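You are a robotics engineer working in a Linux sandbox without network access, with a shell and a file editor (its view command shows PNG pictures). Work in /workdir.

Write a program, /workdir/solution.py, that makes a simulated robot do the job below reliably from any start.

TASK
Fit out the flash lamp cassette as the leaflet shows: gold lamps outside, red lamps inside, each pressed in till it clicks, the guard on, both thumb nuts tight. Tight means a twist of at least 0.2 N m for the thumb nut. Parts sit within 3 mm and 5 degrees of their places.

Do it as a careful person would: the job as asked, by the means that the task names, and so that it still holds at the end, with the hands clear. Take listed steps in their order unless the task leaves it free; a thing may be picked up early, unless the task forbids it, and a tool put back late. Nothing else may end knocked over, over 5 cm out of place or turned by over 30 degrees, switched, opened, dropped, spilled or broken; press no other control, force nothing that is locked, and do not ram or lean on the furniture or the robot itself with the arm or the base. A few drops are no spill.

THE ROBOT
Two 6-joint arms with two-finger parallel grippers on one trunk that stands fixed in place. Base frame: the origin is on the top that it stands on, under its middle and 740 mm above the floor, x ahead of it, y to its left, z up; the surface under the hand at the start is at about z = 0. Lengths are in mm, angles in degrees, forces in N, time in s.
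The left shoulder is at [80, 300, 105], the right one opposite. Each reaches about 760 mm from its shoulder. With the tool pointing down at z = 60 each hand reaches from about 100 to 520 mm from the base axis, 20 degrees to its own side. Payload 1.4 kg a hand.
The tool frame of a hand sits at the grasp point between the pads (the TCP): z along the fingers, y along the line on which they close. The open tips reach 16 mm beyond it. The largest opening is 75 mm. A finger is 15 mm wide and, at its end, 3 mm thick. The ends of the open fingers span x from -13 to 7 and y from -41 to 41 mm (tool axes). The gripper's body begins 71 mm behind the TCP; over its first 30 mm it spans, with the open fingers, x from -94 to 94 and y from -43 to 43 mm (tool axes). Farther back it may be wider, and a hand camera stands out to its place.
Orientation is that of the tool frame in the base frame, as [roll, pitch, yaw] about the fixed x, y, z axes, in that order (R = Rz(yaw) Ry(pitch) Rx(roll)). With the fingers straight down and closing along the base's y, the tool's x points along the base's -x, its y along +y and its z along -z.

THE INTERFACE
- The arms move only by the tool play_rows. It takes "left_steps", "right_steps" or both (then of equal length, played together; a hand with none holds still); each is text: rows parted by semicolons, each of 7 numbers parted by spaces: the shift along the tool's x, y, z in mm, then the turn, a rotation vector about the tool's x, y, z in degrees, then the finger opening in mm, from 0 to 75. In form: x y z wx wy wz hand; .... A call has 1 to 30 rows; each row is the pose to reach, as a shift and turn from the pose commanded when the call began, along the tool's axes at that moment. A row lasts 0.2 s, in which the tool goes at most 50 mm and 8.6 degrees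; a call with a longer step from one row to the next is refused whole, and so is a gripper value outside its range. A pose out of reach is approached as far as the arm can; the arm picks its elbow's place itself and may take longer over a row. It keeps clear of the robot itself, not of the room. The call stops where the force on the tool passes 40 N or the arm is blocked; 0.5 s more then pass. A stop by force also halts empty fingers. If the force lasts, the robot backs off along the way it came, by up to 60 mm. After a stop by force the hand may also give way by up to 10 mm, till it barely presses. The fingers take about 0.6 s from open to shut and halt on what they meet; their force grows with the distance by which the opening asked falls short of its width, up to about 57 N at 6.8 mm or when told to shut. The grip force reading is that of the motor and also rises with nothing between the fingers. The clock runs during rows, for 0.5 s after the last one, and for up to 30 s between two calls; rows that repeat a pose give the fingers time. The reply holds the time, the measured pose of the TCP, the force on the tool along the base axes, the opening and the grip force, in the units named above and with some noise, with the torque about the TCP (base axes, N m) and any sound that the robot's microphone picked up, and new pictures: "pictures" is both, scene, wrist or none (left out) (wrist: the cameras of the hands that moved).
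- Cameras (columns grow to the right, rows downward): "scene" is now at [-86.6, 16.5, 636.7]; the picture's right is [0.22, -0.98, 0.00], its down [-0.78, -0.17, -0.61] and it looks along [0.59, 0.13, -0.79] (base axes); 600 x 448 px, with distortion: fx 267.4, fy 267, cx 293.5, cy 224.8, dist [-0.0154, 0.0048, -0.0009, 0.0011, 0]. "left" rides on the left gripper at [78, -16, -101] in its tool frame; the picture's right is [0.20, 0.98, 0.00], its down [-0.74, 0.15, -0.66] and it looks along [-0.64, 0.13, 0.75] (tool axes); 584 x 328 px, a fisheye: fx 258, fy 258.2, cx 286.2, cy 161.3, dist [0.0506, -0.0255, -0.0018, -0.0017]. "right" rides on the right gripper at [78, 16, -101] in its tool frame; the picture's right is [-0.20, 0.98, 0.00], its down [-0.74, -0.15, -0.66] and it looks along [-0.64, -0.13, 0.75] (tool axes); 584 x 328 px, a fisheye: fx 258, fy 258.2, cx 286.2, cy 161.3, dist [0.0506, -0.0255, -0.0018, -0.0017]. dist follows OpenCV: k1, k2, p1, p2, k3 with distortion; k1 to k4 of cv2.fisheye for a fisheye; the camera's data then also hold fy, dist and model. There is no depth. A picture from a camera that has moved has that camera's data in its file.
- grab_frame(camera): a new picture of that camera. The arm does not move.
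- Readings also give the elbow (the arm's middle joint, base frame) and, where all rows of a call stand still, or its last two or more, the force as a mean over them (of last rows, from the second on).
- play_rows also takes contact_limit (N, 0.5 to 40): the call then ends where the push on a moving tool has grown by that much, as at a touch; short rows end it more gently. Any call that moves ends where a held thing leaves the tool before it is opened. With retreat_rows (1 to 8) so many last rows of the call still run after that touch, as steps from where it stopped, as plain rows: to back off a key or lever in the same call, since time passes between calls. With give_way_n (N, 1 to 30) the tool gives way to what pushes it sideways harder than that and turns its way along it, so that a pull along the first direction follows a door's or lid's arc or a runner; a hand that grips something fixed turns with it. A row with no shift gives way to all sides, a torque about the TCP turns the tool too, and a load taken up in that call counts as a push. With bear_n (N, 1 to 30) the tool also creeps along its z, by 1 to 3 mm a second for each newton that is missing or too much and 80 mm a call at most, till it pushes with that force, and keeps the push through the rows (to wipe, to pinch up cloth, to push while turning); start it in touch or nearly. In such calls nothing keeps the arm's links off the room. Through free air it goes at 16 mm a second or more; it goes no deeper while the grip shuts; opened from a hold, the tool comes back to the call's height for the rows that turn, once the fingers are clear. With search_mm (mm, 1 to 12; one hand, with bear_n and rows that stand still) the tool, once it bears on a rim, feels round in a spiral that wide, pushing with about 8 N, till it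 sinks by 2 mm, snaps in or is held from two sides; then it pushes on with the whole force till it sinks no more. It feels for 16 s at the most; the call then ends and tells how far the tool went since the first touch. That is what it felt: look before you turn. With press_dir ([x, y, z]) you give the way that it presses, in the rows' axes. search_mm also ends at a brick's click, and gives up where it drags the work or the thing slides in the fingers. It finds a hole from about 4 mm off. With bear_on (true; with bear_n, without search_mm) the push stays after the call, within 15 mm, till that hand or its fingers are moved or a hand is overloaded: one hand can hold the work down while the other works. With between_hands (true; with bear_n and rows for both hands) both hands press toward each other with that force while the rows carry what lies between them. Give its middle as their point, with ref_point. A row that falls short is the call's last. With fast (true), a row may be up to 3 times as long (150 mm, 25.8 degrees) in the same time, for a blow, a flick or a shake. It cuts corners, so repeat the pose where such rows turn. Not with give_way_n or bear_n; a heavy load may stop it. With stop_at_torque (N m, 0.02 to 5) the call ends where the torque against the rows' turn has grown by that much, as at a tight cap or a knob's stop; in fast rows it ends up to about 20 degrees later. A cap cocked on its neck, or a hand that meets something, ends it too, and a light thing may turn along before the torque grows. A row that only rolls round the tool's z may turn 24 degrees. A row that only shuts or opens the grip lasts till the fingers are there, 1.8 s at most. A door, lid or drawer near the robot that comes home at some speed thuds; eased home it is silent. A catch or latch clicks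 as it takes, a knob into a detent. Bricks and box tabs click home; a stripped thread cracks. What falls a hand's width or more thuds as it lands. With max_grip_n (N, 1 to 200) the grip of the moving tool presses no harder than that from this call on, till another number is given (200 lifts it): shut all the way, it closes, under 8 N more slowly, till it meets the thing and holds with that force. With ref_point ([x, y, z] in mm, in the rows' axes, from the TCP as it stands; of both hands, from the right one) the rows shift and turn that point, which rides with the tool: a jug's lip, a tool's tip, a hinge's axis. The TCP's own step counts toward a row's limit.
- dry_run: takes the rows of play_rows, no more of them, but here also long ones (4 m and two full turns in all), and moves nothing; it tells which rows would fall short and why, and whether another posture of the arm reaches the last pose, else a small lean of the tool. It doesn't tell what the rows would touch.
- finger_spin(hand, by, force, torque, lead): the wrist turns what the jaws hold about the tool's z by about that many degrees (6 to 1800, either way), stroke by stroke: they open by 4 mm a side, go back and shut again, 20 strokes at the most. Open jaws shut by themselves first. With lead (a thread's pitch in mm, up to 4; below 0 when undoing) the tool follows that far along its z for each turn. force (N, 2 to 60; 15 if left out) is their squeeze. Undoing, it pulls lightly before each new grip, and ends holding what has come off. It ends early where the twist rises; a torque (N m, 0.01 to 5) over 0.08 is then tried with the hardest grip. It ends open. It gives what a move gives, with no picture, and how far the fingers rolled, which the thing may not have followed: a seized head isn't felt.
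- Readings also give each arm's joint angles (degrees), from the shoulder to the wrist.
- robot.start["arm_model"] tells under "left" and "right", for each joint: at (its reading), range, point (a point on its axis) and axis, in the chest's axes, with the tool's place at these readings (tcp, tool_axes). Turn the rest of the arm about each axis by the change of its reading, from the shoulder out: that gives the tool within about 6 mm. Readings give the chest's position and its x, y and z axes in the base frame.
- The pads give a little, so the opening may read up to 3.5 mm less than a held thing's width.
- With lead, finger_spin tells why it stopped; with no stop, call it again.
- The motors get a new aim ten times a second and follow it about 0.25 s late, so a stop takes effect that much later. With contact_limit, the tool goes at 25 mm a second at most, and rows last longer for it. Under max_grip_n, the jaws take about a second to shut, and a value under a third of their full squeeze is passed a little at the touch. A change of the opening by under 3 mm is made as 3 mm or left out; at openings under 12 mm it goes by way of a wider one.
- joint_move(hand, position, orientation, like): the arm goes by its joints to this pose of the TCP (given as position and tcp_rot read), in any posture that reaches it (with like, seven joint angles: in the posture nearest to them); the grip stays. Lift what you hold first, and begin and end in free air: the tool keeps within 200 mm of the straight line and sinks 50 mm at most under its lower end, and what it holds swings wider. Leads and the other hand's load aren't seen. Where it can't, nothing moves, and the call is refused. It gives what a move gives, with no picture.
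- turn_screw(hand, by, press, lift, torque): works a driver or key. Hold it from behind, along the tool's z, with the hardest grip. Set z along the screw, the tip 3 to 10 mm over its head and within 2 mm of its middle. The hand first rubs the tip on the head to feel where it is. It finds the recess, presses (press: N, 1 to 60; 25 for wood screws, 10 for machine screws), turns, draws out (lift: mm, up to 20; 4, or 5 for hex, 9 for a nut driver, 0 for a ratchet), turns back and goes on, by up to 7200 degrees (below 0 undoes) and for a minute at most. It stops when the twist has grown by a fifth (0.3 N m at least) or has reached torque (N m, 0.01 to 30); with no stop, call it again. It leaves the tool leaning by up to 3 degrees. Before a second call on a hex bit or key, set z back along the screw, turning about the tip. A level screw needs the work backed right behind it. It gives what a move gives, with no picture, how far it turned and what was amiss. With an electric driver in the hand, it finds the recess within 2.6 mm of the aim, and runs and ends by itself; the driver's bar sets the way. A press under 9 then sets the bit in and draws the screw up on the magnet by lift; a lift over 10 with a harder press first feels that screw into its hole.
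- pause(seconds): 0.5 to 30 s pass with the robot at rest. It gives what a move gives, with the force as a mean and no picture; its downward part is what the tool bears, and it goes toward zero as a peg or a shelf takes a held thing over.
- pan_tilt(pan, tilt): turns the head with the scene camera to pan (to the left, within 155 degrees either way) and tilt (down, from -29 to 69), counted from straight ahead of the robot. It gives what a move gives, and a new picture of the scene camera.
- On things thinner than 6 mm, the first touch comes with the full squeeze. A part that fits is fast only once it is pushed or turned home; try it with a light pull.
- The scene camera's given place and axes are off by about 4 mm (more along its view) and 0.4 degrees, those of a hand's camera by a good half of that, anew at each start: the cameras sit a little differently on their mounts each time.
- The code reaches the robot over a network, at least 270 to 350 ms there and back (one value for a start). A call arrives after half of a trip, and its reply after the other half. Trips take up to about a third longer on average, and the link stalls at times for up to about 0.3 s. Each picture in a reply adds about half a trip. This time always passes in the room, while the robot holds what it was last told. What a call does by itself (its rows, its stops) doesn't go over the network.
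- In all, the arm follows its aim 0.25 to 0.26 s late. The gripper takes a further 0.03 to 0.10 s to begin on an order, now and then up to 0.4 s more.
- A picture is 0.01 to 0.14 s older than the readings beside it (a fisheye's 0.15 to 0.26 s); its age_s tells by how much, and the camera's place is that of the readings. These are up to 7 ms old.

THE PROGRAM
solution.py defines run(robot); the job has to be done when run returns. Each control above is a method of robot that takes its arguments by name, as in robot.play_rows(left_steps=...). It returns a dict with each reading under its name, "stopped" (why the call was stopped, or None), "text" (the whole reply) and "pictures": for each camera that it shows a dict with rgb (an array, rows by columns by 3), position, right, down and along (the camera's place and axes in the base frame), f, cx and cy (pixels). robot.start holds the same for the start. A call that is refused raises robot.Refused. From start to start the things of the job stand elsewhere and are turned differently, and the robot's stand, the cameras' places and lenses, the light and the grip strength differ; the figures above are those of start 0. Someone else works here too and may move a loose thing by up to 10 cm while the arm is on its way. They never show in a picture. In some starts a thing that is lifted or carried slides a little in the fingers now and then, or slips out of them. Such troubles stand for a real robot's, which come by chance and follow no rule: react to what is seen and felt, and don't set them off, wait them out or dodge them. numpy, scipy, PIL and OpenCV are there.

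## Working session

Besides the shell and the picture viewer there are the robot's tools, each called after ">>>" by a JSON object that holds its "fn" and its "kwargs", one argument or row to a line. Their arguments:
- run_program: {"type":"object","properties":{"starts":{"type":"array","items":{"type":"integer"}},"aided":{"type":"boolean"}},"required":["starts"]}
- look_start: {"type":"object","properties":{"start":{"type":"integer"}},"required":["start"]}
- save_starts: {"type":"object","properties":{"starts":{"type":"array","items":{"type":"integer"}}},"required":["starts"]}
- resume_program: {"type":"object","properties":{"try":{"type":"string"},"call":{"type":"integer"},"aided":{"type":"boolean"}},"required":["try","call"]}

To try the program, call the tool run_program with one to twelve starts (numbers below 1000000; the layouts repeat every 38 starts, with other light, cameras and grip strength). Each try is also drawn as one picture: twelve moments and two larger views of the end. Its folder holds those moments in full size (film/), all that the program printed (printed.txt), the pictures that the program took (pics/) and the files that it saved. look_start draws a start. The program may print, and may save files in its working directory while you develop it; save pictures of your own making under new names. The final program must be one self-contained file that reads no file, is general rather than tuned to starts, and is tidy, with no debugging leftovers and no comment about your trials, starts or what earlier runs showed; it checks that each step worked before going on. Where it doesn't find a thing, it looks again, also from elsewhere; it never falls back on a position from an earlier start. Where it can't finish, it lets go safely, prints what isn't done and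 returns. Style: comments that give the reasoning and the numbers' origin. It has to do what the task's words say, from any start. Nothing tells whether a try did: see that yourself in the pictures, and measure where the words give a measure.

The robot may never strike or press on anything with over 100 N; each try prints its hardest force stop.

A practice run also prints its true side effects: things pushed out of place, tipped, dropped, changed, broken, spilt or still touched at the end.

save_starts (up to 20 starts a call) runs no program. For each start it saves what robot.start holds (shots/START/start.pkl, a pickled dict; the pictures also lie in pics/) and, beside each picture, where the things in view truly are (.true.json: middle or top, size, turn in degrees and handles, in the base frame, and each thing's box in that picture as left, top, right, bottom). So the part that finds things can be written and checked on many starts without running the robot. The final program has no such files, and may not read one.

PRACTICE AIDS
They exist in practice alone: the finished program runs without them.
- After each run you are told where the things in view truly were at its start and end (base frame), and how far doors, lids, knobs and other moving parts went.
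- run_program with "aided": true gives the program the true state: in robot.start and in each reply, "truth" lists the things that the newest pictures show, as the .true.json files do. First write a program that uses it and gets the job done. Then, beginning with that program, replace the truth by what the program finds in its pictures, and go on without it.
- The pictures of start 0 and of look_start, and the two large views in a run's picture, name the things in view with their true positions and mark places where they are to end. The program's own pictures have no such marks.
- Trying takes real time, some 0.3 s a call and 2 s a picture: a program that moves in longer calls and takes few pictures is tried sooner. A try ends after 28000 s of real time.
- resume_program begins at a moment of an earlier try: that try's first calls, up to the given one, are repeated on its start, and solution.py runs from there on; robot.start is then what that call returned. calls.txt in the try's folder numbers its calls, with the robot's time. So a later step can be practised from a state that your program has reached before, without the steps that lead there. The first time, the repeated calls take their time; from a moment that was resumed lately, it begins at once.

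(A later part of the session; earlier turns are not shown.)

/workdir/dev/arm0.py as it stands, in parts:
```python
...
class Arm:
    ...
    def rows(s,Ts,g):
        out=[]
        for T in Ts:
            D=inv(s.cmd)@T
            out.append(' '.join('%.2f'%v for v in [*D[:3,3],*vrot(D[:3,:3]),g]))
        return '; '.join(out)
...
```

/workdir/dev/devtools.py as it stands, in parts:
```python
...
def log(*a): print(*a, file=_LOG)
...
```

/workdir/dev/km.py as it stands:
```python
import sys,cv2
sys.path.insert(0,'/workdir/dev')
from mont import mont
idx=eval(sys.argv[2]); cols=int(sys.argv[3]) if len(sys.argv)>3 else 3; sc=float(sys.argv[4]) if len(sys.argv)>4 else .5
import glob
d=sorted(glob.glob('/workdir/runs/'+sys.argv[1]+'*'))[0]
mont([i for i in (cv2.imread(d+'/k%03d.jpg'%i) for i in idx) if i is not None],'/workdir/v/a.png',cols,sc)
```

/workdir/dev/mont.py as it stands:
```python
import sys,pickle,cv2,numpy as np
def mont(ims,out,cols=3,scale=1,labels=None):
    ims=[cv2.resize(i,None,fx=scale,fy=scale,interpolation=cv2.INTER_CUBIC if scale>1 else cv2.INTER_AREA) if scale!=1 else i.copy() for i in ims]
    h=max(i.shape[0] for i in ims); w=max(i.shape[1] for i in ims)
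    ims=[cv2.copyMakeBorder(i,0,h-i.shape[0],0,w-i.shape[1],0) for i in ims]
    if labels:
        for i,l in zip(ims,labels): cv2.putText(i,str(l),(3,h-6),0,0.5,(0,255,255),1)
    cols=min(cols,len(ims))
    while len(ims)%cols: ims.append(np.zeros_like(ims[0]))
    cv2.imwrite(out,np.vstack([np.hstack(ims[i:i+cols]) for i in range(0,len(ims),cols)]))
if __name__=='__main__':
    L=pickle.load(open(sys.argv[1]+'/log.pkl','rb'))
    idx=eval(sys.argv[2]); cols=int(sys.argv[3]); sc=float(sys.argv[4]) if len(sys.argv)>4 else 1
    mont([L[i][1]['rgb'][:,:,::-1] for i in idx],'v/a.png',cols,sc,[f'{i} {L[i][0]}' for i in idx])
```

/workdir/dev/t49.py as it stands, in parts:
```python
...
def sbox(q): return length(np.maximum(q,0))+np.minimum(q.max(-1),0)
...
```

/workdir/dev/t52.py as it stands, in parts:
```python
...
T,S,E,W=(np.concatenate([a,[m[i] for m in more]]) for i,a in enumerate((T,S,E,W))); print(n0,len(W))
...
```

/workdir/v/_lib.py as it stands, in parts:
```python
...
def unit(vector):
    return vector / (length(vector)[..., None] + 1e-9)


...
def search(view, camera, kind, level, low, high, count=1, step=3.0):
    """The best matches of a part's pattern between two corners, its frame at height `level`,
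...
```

View /workdir/v/a.png

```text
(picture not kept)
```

```bash
cd /workdir && cat > dev/t57.py <<'E'
_m=__name__; __name__='y'; exec(open('/workdir/dev/t56.py').read())
def model(nb,nf):
    def dists(p):
        sp=p[:4*nb].reshape(nb,4); fg=p[4*nb:4*(nb+nf)].reshape(nf,4); q=p[4*(nb+nf):]
        pts=np.concatenate([np.broadcast_to(sp[:,:3],(len(W),nb,3))]+[(fg[:,:3]+W[:,None,None]/2*Y)*(1,s,1) for s in (1,-1)],1); rad=np.r_[sp[:,3],fg[:,3],fg[:,3]]
        P=pts@np.swapaxes(T[:,:3,:3],1,2)+T[:,None,:3,3]
        d=[seg(P,S[:,None],E[:,None])-50,sbox(np.abs(P)-(q[0],q[1],q[2]))]
        return np.stack(d,-1)-rad[:,None]
    return dists
B=[88,-21,-119,10, 62,-18,-105,12, -55,0,-71,52, -46,0,-167,30]
for sp,fg in ((B,[-5,0,-11,12,-5,16,-63,13]),(B,[-5,0,-11,12,-15,4,-35,18,-5,16,-63,13]),(B+[-20,0,-90,40],[-5,0,-11,12,-10,3,-28,15,-20,6,-45,20,-5,16,-63,13,-50,16,-63,15])):
    d=model(len(sp)//4,len(fg)//4); p0=np.r_[sp,fg,40,104,68.]
    f=lambda p:np.r_[d(p).min((1,2)),(p-p0)*0.15]
    for sc in (10,4,2): r=least_squares(f,p0 if sc==10 else r.x,loss='soft_l1',f_scale=sc,max_nfev=40)
    p=r.x; D=d(p); e=D.min((1,2)); print(p[:-3].reshape(-1,4).round().tolist(),p[-3:].round()); print('pct',np.percentile(e[:old],[1,5,25,50,75,95,99]).round(),np.percentile(e[old:],[1,5,25,50,75,95,99]).round())
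    k=D.reshape(len(W),-1).argmin(1); print(np.bincount(k,minlength=D[0].size).reshape(-1,2).T)
    print([np.std(e[k==i]).round(1) for i in range(D[0].size) if (k==i).sum()>30])
E
python3 dev/t57.py | tail -n +4
```

```text
[[90.0, -21.0, -134.0, 12.0], [63.0, -18.0, -105.0, 12.0], [-50.0, -3.0, -64.0, 43.0], [-30.0, 2.0, -161.0, 26.0], [-2.0, 2.0, -13.0, 12.0], [-1.0, 21.0, -64.0, 8.0]] [ 38. 107.  70.]
pct [-10.  -5.  -2.   0.   2.   7.  10.] [-11.  -7.  -2.  -0.   2.   5.   9.]
[[552  64   1   4 105 256  35  76]
 [  2   1  37   0 259  90 112  36]]
[np.float64(3.5), np.float64(3.2), np.float64(5.2), np.float64(2.1), np.float64(4.7), np.float64(2.4), np.float64(3.8), np.float64(2.3), np.float64(6.0), np.float64(3.0), np.float64(3.7)]
[[90.0, -21.0, -134.0, 12.0], [63.0, -18.0, -104.0, 12.0], [-57.0, -4.0, -64.0, 41.0], [-30.0, 2.0, -161.0, 26.0], [3.0, 4.0, -12.0, 6.0], [-20.0, -7.0, -24.0, 19.0], [-1.0, 21.0, -63.0, 8.0]] [ 39. 107.  69.]
pct [-9. -5. -2.  0.  2.  7. 10.] [-10.  -7.  -2.  -0.   2.   5.   8.]
[[544  66   1   4  98   2 249  29   2  75]
 [  2   1  22   0 204  80  95 101  17  38]]
[np.float64(3.4), np.float64(3.3), np.float64(2.0), np.float64(4.6), np.float64(3.8), np.float64(2.4), np.float64(3.8), np.float64(5.6), np.float64(2.5), np.float64(3.5)]
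[[90.0, -21.0, -135.0, 12.0], [65.0, -19.0, -104.0, 11.0], [-94.0, -12.0, -51.0, 41.0], [-46.0, 0.0, -167.0, 30.0], [-11.0, 2.0, -90.0, 30.0], [0.0, 2.0, -8.0, 8.0], [5.0, 17.0, -41.0, 0.0], [-29.0, 16.0, -31.0, 1.0], [5.0, 26.0, -66.0, 1.0], [-34.0, 30.0, -71.0, -2.0]] [ 38. 106.  79.]
pct [-9. -5. -2.  0.  2.  6. 10.] [-11.  -7.  -2.  -0.   2.   5.   9.]
[[545  64   0   1  15  73  51   5 184  10  19  22   4  54   5]
 [  3   1   9   0  14 233  45  29  65  13 108  13   7  27  11]]
[np.float64(3.5), np.float64(3.2), np.float64(1.8), np.float64(4.7), np.float64(1.1), np.float64(2.8), np.float64(1.9), np.float64(3.0), np.float64(5.6), np.float64(1.8)]
```

```bash
cd /workdir && cat > dev/t58.py <<'E'
_m=__name__; __name__='y'; exec(open('/workdir/dev/t56.py').read())
out=unit(S*(1,1,0)); side=np.cross(Z,out); up=unit(E-S); RU=np.stack([np.cross(side,up),side,up],-1); RB=np.stack([out,side,0*out+Z],-1)
def model(nb,nf):
    def dists(p):
        sp=p[:4*nb].reshape(nb,4); fg=p[4*nb:4*(nb+nf)].reshape(nf,4); q=p[4*(nb+nf):]
        pts=np.concatenate([np.broadcast_to(sp[:,:3],(len(W),nb,3))]+[(fg[:,:3]+W[:,None,None]/2*Y)*(1,s,1) for s in (1,-1)],1); rad=np.r_[sp[:,3],fg[:,3],fg[:,3]]
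        P=pts@np.swapaxes(T[:,:3,:3],1,2)+T[:,None,:3,3]
        d=[sbox(np.abs(P)-q[:3]),sbox(np.abs((P-S[:,None])@RU-(0,0,132))-q[3:6]),sbox(np.abs(P@RB)-q[6:9])]
        return np.stack(d,-1)-rad[:,None]
    return dists
B=[88,-21,-119,20, 62,-18,-105,20, -55,0,-71,52, -46,0,-167,30]
for sp,fg in ((B,[-5,0,-11,12,-5,16,-63,13]),(B+[88,0,-100,15],[-5,0,-11,12,-15,4,-35,18,-5,16,-63,13]),(B+[88,0,-100,15,-20,0,-90,40],[-5,0,-11,12,-10,3,-28,15,-20,6,-45,20,-5,16,-63,13,-50,16,-63,15])):
    d=model(len(sp)//4,len(fg)//4); p0=np.r_[sp,fg,40,104,68., 30,35,150, 40,50,125]
    f=lambda p:np.r_[d(p).min((1,2)),(p-p0)*0.15]
    for sc in (10,4,2): r=least_squares(f,p0 if sc==10 else r.x,loss='soft_l1',f_scale=sc,max_nfev=40)
    p=r.x; D=d(p); e=D.min((1,2)); print(p[:-9].reshape(-1,4).round().astype(int).tolist(),p[-9:].round()); print('pct',np.percentile(e[:old],[1,5,25,50,75,95,99]).round(),np.percentile(e[old:],[1,5,25,50,75,95,99]).round())
    k=D.reshape(len(W),-1).argmin(1); print(np.bincount(k,minlength=D[0].size).reshape(-1,3).T)
    print(np.array([np.std(e[k==i]) for i in range(D[0].size) if (k==i).sum()>30]).round(1))
E
python3 dev/t58.py | tail -n +4
```

```text
[[88, -20, -138, 46], [71, -19, -119, 51], [-67, -4, -69, 85], [-43, 15, -163, 46], [-3, 3, -22, 45], [-8, 14, -69, 48]] [  8.  80.  57.  18.   5. 137.   9.  13. 125.]
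pct [-7. -4. -2.  0.  2.  7. 12.] [-7. -5. -2. -0.  2.  5. 11.]
[[  3   3  27   0 282  65 134  25]
 [409 199   2   1 113 235  41  62]
 [  2  10   0   0  15   1   0   1]]
[3.  3.4 4.3 3.  2.8 2.4 4.6 3.1 2.7]
[[91, -21, -141, -8], [48, -16, -118, 0], [-86, -5, -86, 33], [-48, -4, -173, 17], [68, -18, -124, -1], [-1, 4, -7, -12], [-13, -5, -31, -1], [-3, 23, -78, -9]] [ 57. 125.  98.  67.  40. 170.  58.  54. 151.]
pct [-9. -6. -2.  0.  2.  6. 11.] [-10.  -7.  -2.  -0.   2.   6.  10.]
[[  3   1  26   0   1 189  83  86  96  17  43]
 [345  74   4   1 166  58  58 213   8  25  56]
 [  2  27   0   0  17  20   1   6   0   1   3]]
[2.8 2.3 2.9 4.8 2.8 3.9 2.7 4.  4.4 5.3 3.5 3.7]
[[90, -21, -140, 46], [67, -19, -114, 50], [-79, -8, -54, 74], [-44, 15, -164, 47], [120, 35, -103, -2], [-1, 36, -91, 41], [1, 13, -7, 31], [-1, 3, -24, 44], [-35, 5, -40, 46], [-2, 19, -65, 42], [-40, 19, -74, 42]] [  8.  80.  57.  16.   6. 139.   8.  13. 125.]
pct [-8. -4. -2. -0.  2.  6. 10.] [-6. -4. -2. -0.  2.  5. 11.]
[[  3   1   5   0   1   0 119 136  18  74  10  32  87  10  27  10]
 [455 124   0   1  53  64  29  74   6 158   8   4  34   3  55   5]
 [  2   5   0   0   4   0  12   1   0   0   0   0   0   0   0   0]]
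[3.1 3.3 3.2 2.6 4.  3.7 3.1 2.5 1.7 5.1 3.8 2.9 1.9]
```

```bash
cd /workdir && cat dev/t46.py; for s in 7 18 20; do echo == $s; awk '/TROUBLE/{exit} /^PLAN/{n=0} {a[n++]=$0} END{for(i=0;i<n;i++)print a[i]}' runs/026_start$s/log.txt | grep -v '^  \[' | grep -B1 'PLAN\|over \[[^]]*-2\. *\]\|tips' | grep -v '^--' | cut -c1-175; done
```

```text
import glob,re,sys,numpy as np
for d in sorted(glob.glob('/workdir/runs/%s*'%sys.argv[1])):
    L=open(d+'/log.txt').read().split('\n'); print(d[-10:])
    for i,l in enumerate(L):
        if l.startswith('PLAN'): plan=re.sub(r"['{}:_]|pitch|roll|back|home cost",'',l[5:l.index('}')])
        if l.startswith('over') and re.match(r'over \[ *\S+ +\S+ +-',l) and plan[:2] in('re','go'):
            b=re.findall(r'\[([^\]]*)\]',l); j=i-1
            while 'in cass' not in L[j] : j-=1
            k=j
            while not L[k].startswith('  ['): k-=1
            m=re.search(r'in cass (\[.*?\]) tilt (\d+) err (\[.*?\])',L[j]); v=[float(a) for a in b[1].split()]
            print('%4d %-34s est z %4.1f/%4.1f true %s t%s err %s hand %s'%(i,' '.join(plan.split()),v[2],v[5],m[1],m[2],m[3],' '.join(b[2].split())),re.search(r'F (\[.*?\])',L[k])[1])
== 7
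PLAN red left home cost 0.2 {'_pitch': 20.0, '_roll': 6.0, '_back': 42.0} [ 437.4 -114.8] -> [375.8 258.1] 0.0
  pic 017 see red 0.98/152 | red [ 436 -114    9]/-90/0 err [ 2.  -0.6 -0. ]
  tips at -0.2
  pic 025 see cass 0.85/455 red 0.73/89 |  red in cass [ -6.2 -36.8  32. ] tilt 6 err [ 2.4 -0.6 -0.8]
over [-0.  0. -2.] [ 3.8 -0.1  3.8  3.7 -1.1 10.6] in hand [-3.5  0.7 -0.  -0.1  0.4  0.5]
  pic 031 see cass 0.84/462 red 0.78/86 |  red in cass [ -0.  -38.2  30. ] tilt 6 err [ 3.  -0.5 -0.5]
over [-2.   0.3 -2. ] [-3.   0.1  4.3 -3.   1.3  6.7] in hand [-3.9  0.6  0.6 -0.1  0.1  0.4]
  pic 035 see cass 0.82/428 red 0.73/89 |  red in cass [ -6.1 -37.8  32. ] tilt 7 err [ 3.  -0.5  0.8]
over [ 2.  -0.3 -2. ] [ 3.1  0.1  5.3  3.   0.6 12.3] in hand [-4.1  0.3  2.2 -0.1 -1.3  0.2]
  pic 041 see cass 0.84/472 red 0.82/85 |  red in cass [ -0.  -38.2  29. ] tilt 6 err [ 2.7 -0.2  1.3]
over [-4.   0.6 -2. ] [-2.7  0.1  4.2 -2.8  0.8  8.5] in hand [-3.6 -0.1  2.9 -0.1 -1.9 -0.1]
== 18
PLAN red left home cost 1.2 {'_pitch': 30.0, '_roll': 12.0, '_back': 54.0} [ 530.7 -128.4] -> [371.3 203.6] 0.0
  pic 026 see red 0.95/114 | red [ 538 -132    9]/-85/0 err [-5.8  2.4 -0. ]
  tips at 0.6
  pic 031 see cass 0.81/312 red 0.76/55 |  red in cass [-6.5 39.6 32. ] tilt 5 err [ 2.8 -1.1  0. ]
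over [-0.  0. -2.] [ 3.8 -1.   2.6  3.5 -0.  13.5] in hand [-2.1  0.5  1.1 -0.3 -1.4  0.7]
  pic 034 see cass 0.86/333 red 0.64/45 |  red in cass [-1.4 39.  31. ] tilt 5 err [ 2.8 -0.9 -0.7]
over [-2.   0.4 -2. ] [-1.3 -0.9  2.4 -1.4  0.7 10.3] in hand [-1.9  0.4  2.2 -0.3 -2.5  0.6]
  pic 038 see cass 0.81/325 red 0.80/64 |  red in cass [-6.6 40.6 32. ] tilt 5 err [ 2.6 -2.  -0.6]
over [ 2.  -0.4 -2. ] [ 4.1 -0.8  2.3  3.8 -0.2 12.5] in hand [-2.1  0.3  4.2 -0.3 -4.8  0.3]
  pic 041 see cass 0.86/335 red 0.61/62 |  red in cass [-0.4 39.1 30. ] tilt 4 err [ 1.9 -1.6 -0.4]
over [-3.9  0.8 -2. ] [-1.4 -0.4  2.1 -1.5  1.4  9.1] in hand [-1.6  0.   5.1 -0.3 -6.  -0.1]
== 20
PLAN red left home cost 1.7 {'_pitch': 30.0, '_roll': 18.0, '_back': 42.0} [ 518.  -137.9] -> [396.4 224. ] 0.0
  pic 025 see red 0.89/106 | red [ 520 -138    9]/-101/0 err [-1.8 -0.5 -0. ]
  tips at 1.5
  pic 032 see cass 0.74/259 red 0.87/69 |  red in cass [-7.  40.5 32. ] tilt 4 err [ 4.  -1.8  0.4]
over [-0.  0. -2.] [ 3.2 -1.6  2.5  2.8  0.3 14.2] in hand [-2.3  0.5  1.  -0.2 -1.9  0.7]
  pic 036 see cass 0.79/263 red 0.81/74 |  red in cass [-7.1 41.4 32. ] tilt 4 err [ 4.5 -1.7  0.3]
over [-1.9  0.6 -2. ] [ 2.8 -1.8  3.   2.5 -1.7 13.6] in hand [-2.7  0.7  1.6 -0.2 -2.7  0.8]
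  pic 039 see cass 0.78/270 red 0.68/80 |  red in cass [-7.2 42.4 32. ] tilt 4 err [ 4.4 -2.7 -0.3]
over [ 1.9 -0.6 -2. ] [ 3.  -2.   3.2  2.8 -1.4 12.2] in hand [-2.7  0.5  3.  -0.2 -4.7  0.4]
  pic 042 see cass 0.78/282 red 0.78/79 |  red in cass [-3.3 42.9 31. ] tilt 4 err [ 4.6 -2.8 -0.4]
over [-3.8  1.1 -2. ] [-1.3 -2.   3.1 -1.4 -2.2 10.1] in hand [-2.7  0.4  3.5 -0.2 -5.7  0.1]
```

```bash
cd /workdir && awk '/TROUBLE/{exit} /^PLAN/{n=0} {a[n++]=$0} END{for(i=0;i<n;i++)print a[i]}' runs/026_start18/log.txt | cut -c1-150 | head -34; python3 dev/km.py 026_start18 "[27,30,31,41]" 2 0.65
```

```text
PLAN red left home cost 1.2 {'_pitch': 30.0, '_roll': 12.0, '_back': 54.0} [ 530.7 -128.4] -> [371.3 203.6] 0.0
  [ 188.5] l 13 [523.4 -66.3  41.3] F [-1.9  1.6 -0.5] w 30.3 g 0 tw -0.01    
  pic 026 see red 0.95/114 | red [ 538 -132    9]/-85/0 err [-5.8  2.4 -0. ]
  [ 192.2] l 13 [525.6 -69.1  20.2] F [-1.5  0.9  0.4] w 30.3 g 0 tw -0.05    
  [ 193.9] l  3 [526.2 -69.6  20. ] F [ 3.6 -2.5  1.5] w 10.7 g 58 tw -0.01    
  tips at 0.6
  pic 027 see red 0.94/49 | red [ 542 -132   10]/-85/0 err [-7.6  2.3 -1. ]
  [ 196.0] l  5 [525. -69.  40.] F [ 3.1 -2.6  0.1] w 10.7 g 58 tw 0.01    
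  [ 197.9] l  5 [517.2 -61.5  93.1] F [ 1.8 -1.3 -0.1] w 10.7 g 59 tw -0.01    
  [ 201.7] l 14 [311.6 204.5  95.7] F [ 0.7 -0.2  0.4] w 10.7 g 58 tw -0.02    
  pic 028 see cass 0.78/246 red 0.66/50 |  red in cass [-2.6 40.9 83. ] tilt 1 err [ 2.9 -1.1  1. ]
  [ 205.4] l 13 [312.7 205.4  59.8] F [0.6 0.  0.2] w 10.7 g 58 tw 0.02    
  pic 029 see cass 0.81/356 red 0.78/51 |  red in cass [-3.5 39.8 49. ] tilt 1 err [ 2.6 -1.5  0.5]
over [ 0.  0. 26.] [ 0.9 -0.3 24.7  0.9 -0.4 26.4] in hand [-1.8  0.5 -0.8 -0.4  0.4  0.8]
  [ 208.9] l 12 [312.3 205.9  52.3] F [-1.4 -0.3  0.2] w 10.7 g 58 tw -0.00    
  pic 030 see cass 0.86/335 red 0.78/51 |  red in cass [-3.4 38.9 40. ] tilt 1 err [ 2.9 -0.7  1.4]
over [ 0.  0. 18.] [ 0.5 -0.1 17.4  0.5 -0.2 17.4] in hand [-1.6  0.5 -0.7 -0.4  0.3  0.8]
  [ 212.7] l 13 [315.7 205.6  40.5] F [-2.9  0.9  2.9] w 10.7 g 58 tw -0.01    
  [ 214.3] l  4 [315.1 205.   39. ] F [-2.8 -0.7  5.1] w 10.7 g 58 tw 0.00    
  pic 031 see cass 0.81/312 red 0.76/55 |  red in cass [-6.5 39.6 32. ] tilt 5 err [ 2.8 -1.1  0. ]
over [-0.  0. -2.] [ 3.8 -1.   2.6  3.5 -0.  13.5] in hand [-2.1  0.5  1.1 -0.3 -1.4  0.7]
  [ 216.2] l  4 [315.6 205.5  39.7] F [-2.6 -0.6  4.2] w 10.7 g 58 tw 0.08    
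  [ 219.7] l 13 [310.2 206.3  60.6] F [ 0.3  0.2 -1. ] w 10.7 g 58 tw 0.01    
  pic 032 see cass 0.83/347 red 0.85/55 |  red in cass [-0.4 39.1 48. ] tilt 3 err [ 4.  -1.7  0.8]
over [-2.   0.4 26. ] [-3.6  0.5 25.6 -3.6  0.7 24. ] in hand [-3.3  0.6  0.7 -0.3 -0.8  0.7]
  [ 223.3] l 12 [311.  206.6  52.1] F [ 1.3 -0.3 -0.4] w 10.7 g 58 tw 0.03    
  pic 033 see cass 0.83/341 red 0.80/56 |  red in cass [-1.4 39.  41. ] tilt 3 err [ 3.4 -1.3  0.4]
over [-2.   0.4 18. ] [-2.   0.6 17.3 -2.   0.  17.5] in hand [-2.8  0.5  0.9 -0.3 -1.1  0.7]
  [ 227.1] l 13 [310.9 206.2  39.4] F [-3.8 -1.2  3.5] w 10.7 g 58 tw 0.06    
  [ 228.8] l  4 [310.1 205.9  38.1] F [-4.4 -0.9  8.1] w 10.7 g 58 tw 0.12    
  pic 034 see cass 0.86/333 red 0.64/45 |  red in cass [-1.4 39.  31. ] tilt 5 err [ 2.8 -0.9 -0.7]
over [-2.   0.4 -2. ] [-1.3 -0.9  2.4 -1.4  0.7 10.3] in hand [-1.9  0.4  2.2 -0.3 -2.5  0.6]
  [ 230.7] l  4 [310.8 206.1  39.3] F [-5.2  0.1  3.1] w 10.7 g 58 tw 0.15    
  [ 234.2] l 13 [314.  205.   60.5] F [ 0.  -0.5 -0.5] w 10.7 g 58 tw 0.02    
```

View /workdir/v/a.png

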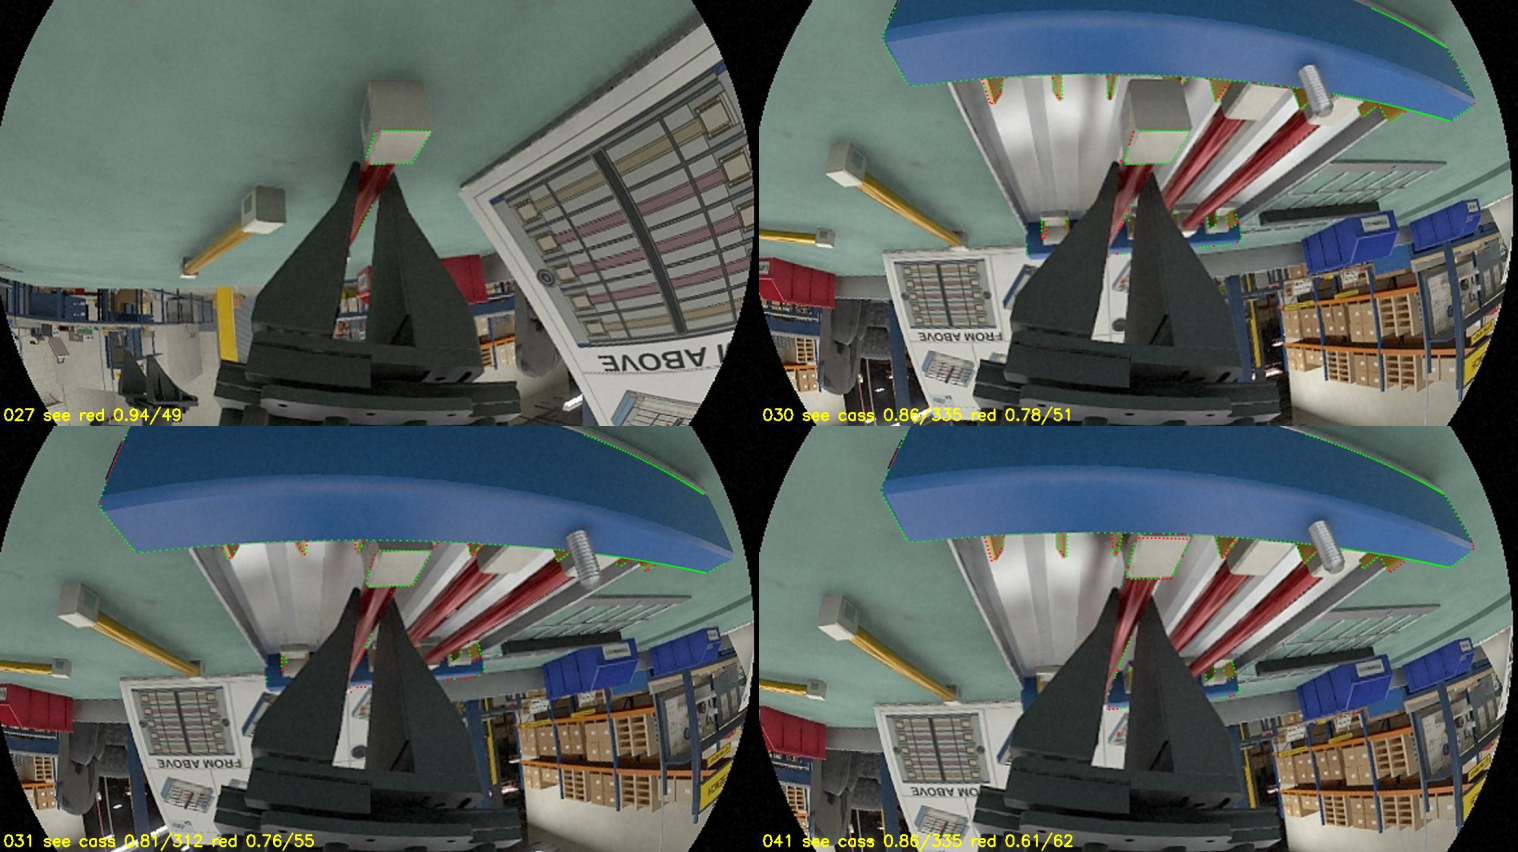

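```bash
cd /workdir && cat > dev/t59.py <<'E'
# per lamp: estimate error at the last hover of the first try (x toward the far end), and number of tries
import glob,re,sys,numpy as np
np.set_printoptions(precision=1,suppress=True,linewidth=200)
num=lambda s:np.array([float(x) for x in s.split()])
R=[]
for run in sys.argv[1:]:
  for d in sorted(glob.glob('/workdir/runs/%s*'%run)):
    for blk in open(d+'/log.txt').read().split('\nPLAN ')[1:]:
        h=blk.split('\n')[0]
        if h[:2] not in('re','go') or '\nover' not in blk: continue
        g=[float(x) for x in re.findall(r": (-?[\d.]+)",h)]; rows=[]; last=None
        for l in blk.split('\n'):
            m=re.search(r'(?:red|gold) in cass \[(.*?)\] tilt (\d+) err \[(.*?)\]',l)
            if m: last=(num(m[1]),num(m[3]))
            if l.startswith('over') and last: b=[num(x) for x in re.findall(r'\[([^\]]*)\]',l)]; rows.append((*last,*b))
        if not rows: continue
        s=np.sign(sum((t+e)[0]*o[0] for t,e,a,o,hh in rows)); k=next((i for i,r in enumerate(rows) if r[2][2]<0),None)
        if k is None: continue
        t,e,a,o,hh=rows[k-1]; n=sum(r[2][2]<0 for r in rows)
        R.append((h.split()[1][0],*g,s*e[0],s*e[1],e[2],s*t[0],hh[0],n,d[-11:],rows[k][3][2],rows[k][3][5]))
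for side in 'lr':
    for p in (5,10,15,20,25,30):
        v=[r for r in R if r[0]==side and r[1]==p]
        if v: a=np.array([r[4:10] for r in v]); print(side,p,len(v),'err',a[:,:3].mean(0),a[:,:3].std(0),'true x',a[:,3].mean().round(1),a[:,3].std().round(1),'hand x %.1f %.1f'%(a[:,4].mean(),a[:,4].std()),'tries',np.bincount(a[:,5].astype(int))[1:])
for r in R:
    if r[9]>1: print(r[0],np.array(r[1:9]),r[9:])
a=np.array([r[4:9] for r in R]); print(np.corrcoef(a.T).round(2))
E
python3 dev/t59.py 022 023 026
```

```text
l 5 1 err [-1.1 -0.8  2.9] [0. 0. 0.] true x 1.2 0.0 hand x -0.8 0.0 tries [1]
l 10 30 err [-0.8  0.4  0.4] [0.5 0.4 0.4] true x 0.7 0.6 hand x -0.4 0.9 tries [29  1]
l 15 10 err [-1.1 -0.3  0.5] [0.3 0.3 0.5] true x 1.4 0.6 hand x -0.9 0.8 tries [8 2]
l 20 11 err [-0.9  0.4  0.6] [0.5 0.5 0.4] true x 1.0 0.6 hand x -0.2 1.0 tries [9 0 0 2]
l 25 2 err [-0.7 -0.2  0.8] [0.6 0.7 0.1] true x 0.5 0.6 hand x -2.2 0.9 tries [2]
l 30 4 err [-1.6  1.   0.9] [2.1 0.5 0.4] true x 1.6 2.5 hand x -1.2 1.1 tries [2 0 0 2]
r 5 1 err [-0.7  1.1  0.5] [0. 0. 0.] true x 1.0 0.0 hand x -0.5 0.0 tries [1]
r 10 33 err [-0.9 -0.4  0.2] [0.8 0.5 0.6] true x 0.8 1.0 hand x -1.2 1.0 tries [27  4  0  2]
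r 15 11 err [-1.2 -0.4  0.2] [0.9 0.4 0.8] true x 1.2 1.1 hand x -1.2 0.9 tries [10  0  0  1]
r 20 21 err [-1.  -0.6  0.7] [0.9 0.6 0.8] true x 1.1 1.1 hand x -1.2 0.9 tries [18  3]
r 25 6 err [-1.5 -0.4  0.5] [1.  0.6 0.7] true x 1.1 1.1 hand x -0.9 1.1 tries [4 1 0 1]
r 30 3 err [-1.  -0.4  0.7] [0.2 0.5 0.4] true x 1.5 0.3 hand x -1.1 0.0 tries [2 0 0 1]
r [30.  -6.  42.  -1.  -0.9  1.2  1.9 -1.1] (np.int64(4), '/022_start0', np.float64(1.5), np.float64(9.9))
r [10.   0.  42.  -0.2  0.1  0.5  0.7 -1. ] (np.int64(2), '/022_start3', np.float64(2.5), np.float64(5.9))
r [ 10.  -12.   42.   -0.5  -1.4   1.   -1.2  -2.8] (np.int64(4), '/022_start3', np.float64(5.4), np.float64(6.2))
l [10.   0.  42.  -1.3 -0.1  0.3  1.3  0.3] (np.int64(2), '/022_start5', np.float64(1.3), np.float64(6.7))
r [10.   0.  42.  -1.5 -0.6 -0.2  1.7 -1. ] (np.int64(4), '/022_start5', np.float64(1.3), np.float64(6.5))
r [10.   0.  42.  -0.3 -0.3  0.8  0.2 -0.5] (np.int64(2), '/022_start6', np.float64(4.7), np.float64(5.5))
r [10.   0.  42.  -2.6 -0.3 -0.3  3.  -3.4] (np.int64(2), '023_start10', np.float64(4.3), np.float64(9.4))
r [10.   0.  42.  -3.9 -0.5 -2.2  3.7 -3.9] (np.int64(2), '023_start10', np.float64(5.2), np.float64(6.1))
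r [15.   0.  42.  -3.5 -0.8 -1.7  4.  -3.4] (np.int64(4), '023_start12', np.float64(3.8), np.float64(8.9))
r [20.   0.  42.  -1.4 -1.5  0.   2.  -1.6] (np.int64(2), '023_start12', np.float64(1.4), np.float64(13.0))
r [25.  18.  42.  -3.1  0.5  1.2  3.2 -2.5] (np.int64(4), '023_start14', np.float64(4.3), np.float64(10.1))
l [15.  -6.  42.  -1.3  0.   0.8  1.  -0.7] (np.int64(2), '023_start16', np.float64(2.9), np.float64(6.3))
l [20.   6.  42.  -1.9  0.4  0.4  2.1 -1.7] (np.int64(4), '/023_start7', np.float64(4.0), np.float64(11.0))
l [15.   0.  42.  -0.9 -0.5  0.2  1.9 -0.3] (np.int64(2), '/023_start7', np.float64(3.2), np.float64(10.2))
r [20.   6.  42.  -1.2 -0.7  0.2  0.9 -0.5] (np.int64(2), '/023_start7', np.float64(1.5), np.float64(6.8))
l [30.  12.  54.  -2.9  0.7  1.4  3.4 -1.6] (np.int64(4), '026_start18', np.float64(2.6), np.float64(13.5))
l [30.  18.  42.  -4.3  0.8  1.1  4.8 -2.6] (np.int64(4), '026_start20', np.float64(2.5), np.float64(14.2))
r [25.   6.  42.  -2.4 -0.8 -0.4  1.2 -1.6] (np.int64(2), '026_start28', np.float64(2.1), np.float64(5.3))
l [20.   6.  42.  -0.9 -0.1  0.7  1.1 -1.9] (np.int64(4), '/026_start7', np.float64(3.8), np.float64(10.6))
r [20.   6.  42.  -3.1 -0.9 -0.2  3.9 -1.5] (np.int64(2), '/026_start7', np.float64(2.2), np.float64(13.1))
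[[ 1.  -0.   0.1 -0.9  0.4]
 [-0.   1.   0.1  0.1  0.2]
 [ 0.1  0.1  1.  -0.1  0.1]
 [-0.9  0.1 -0.1  1.  -0.3]
 [ 0.4  0.2  0.1 -0.3  1. ]]
```

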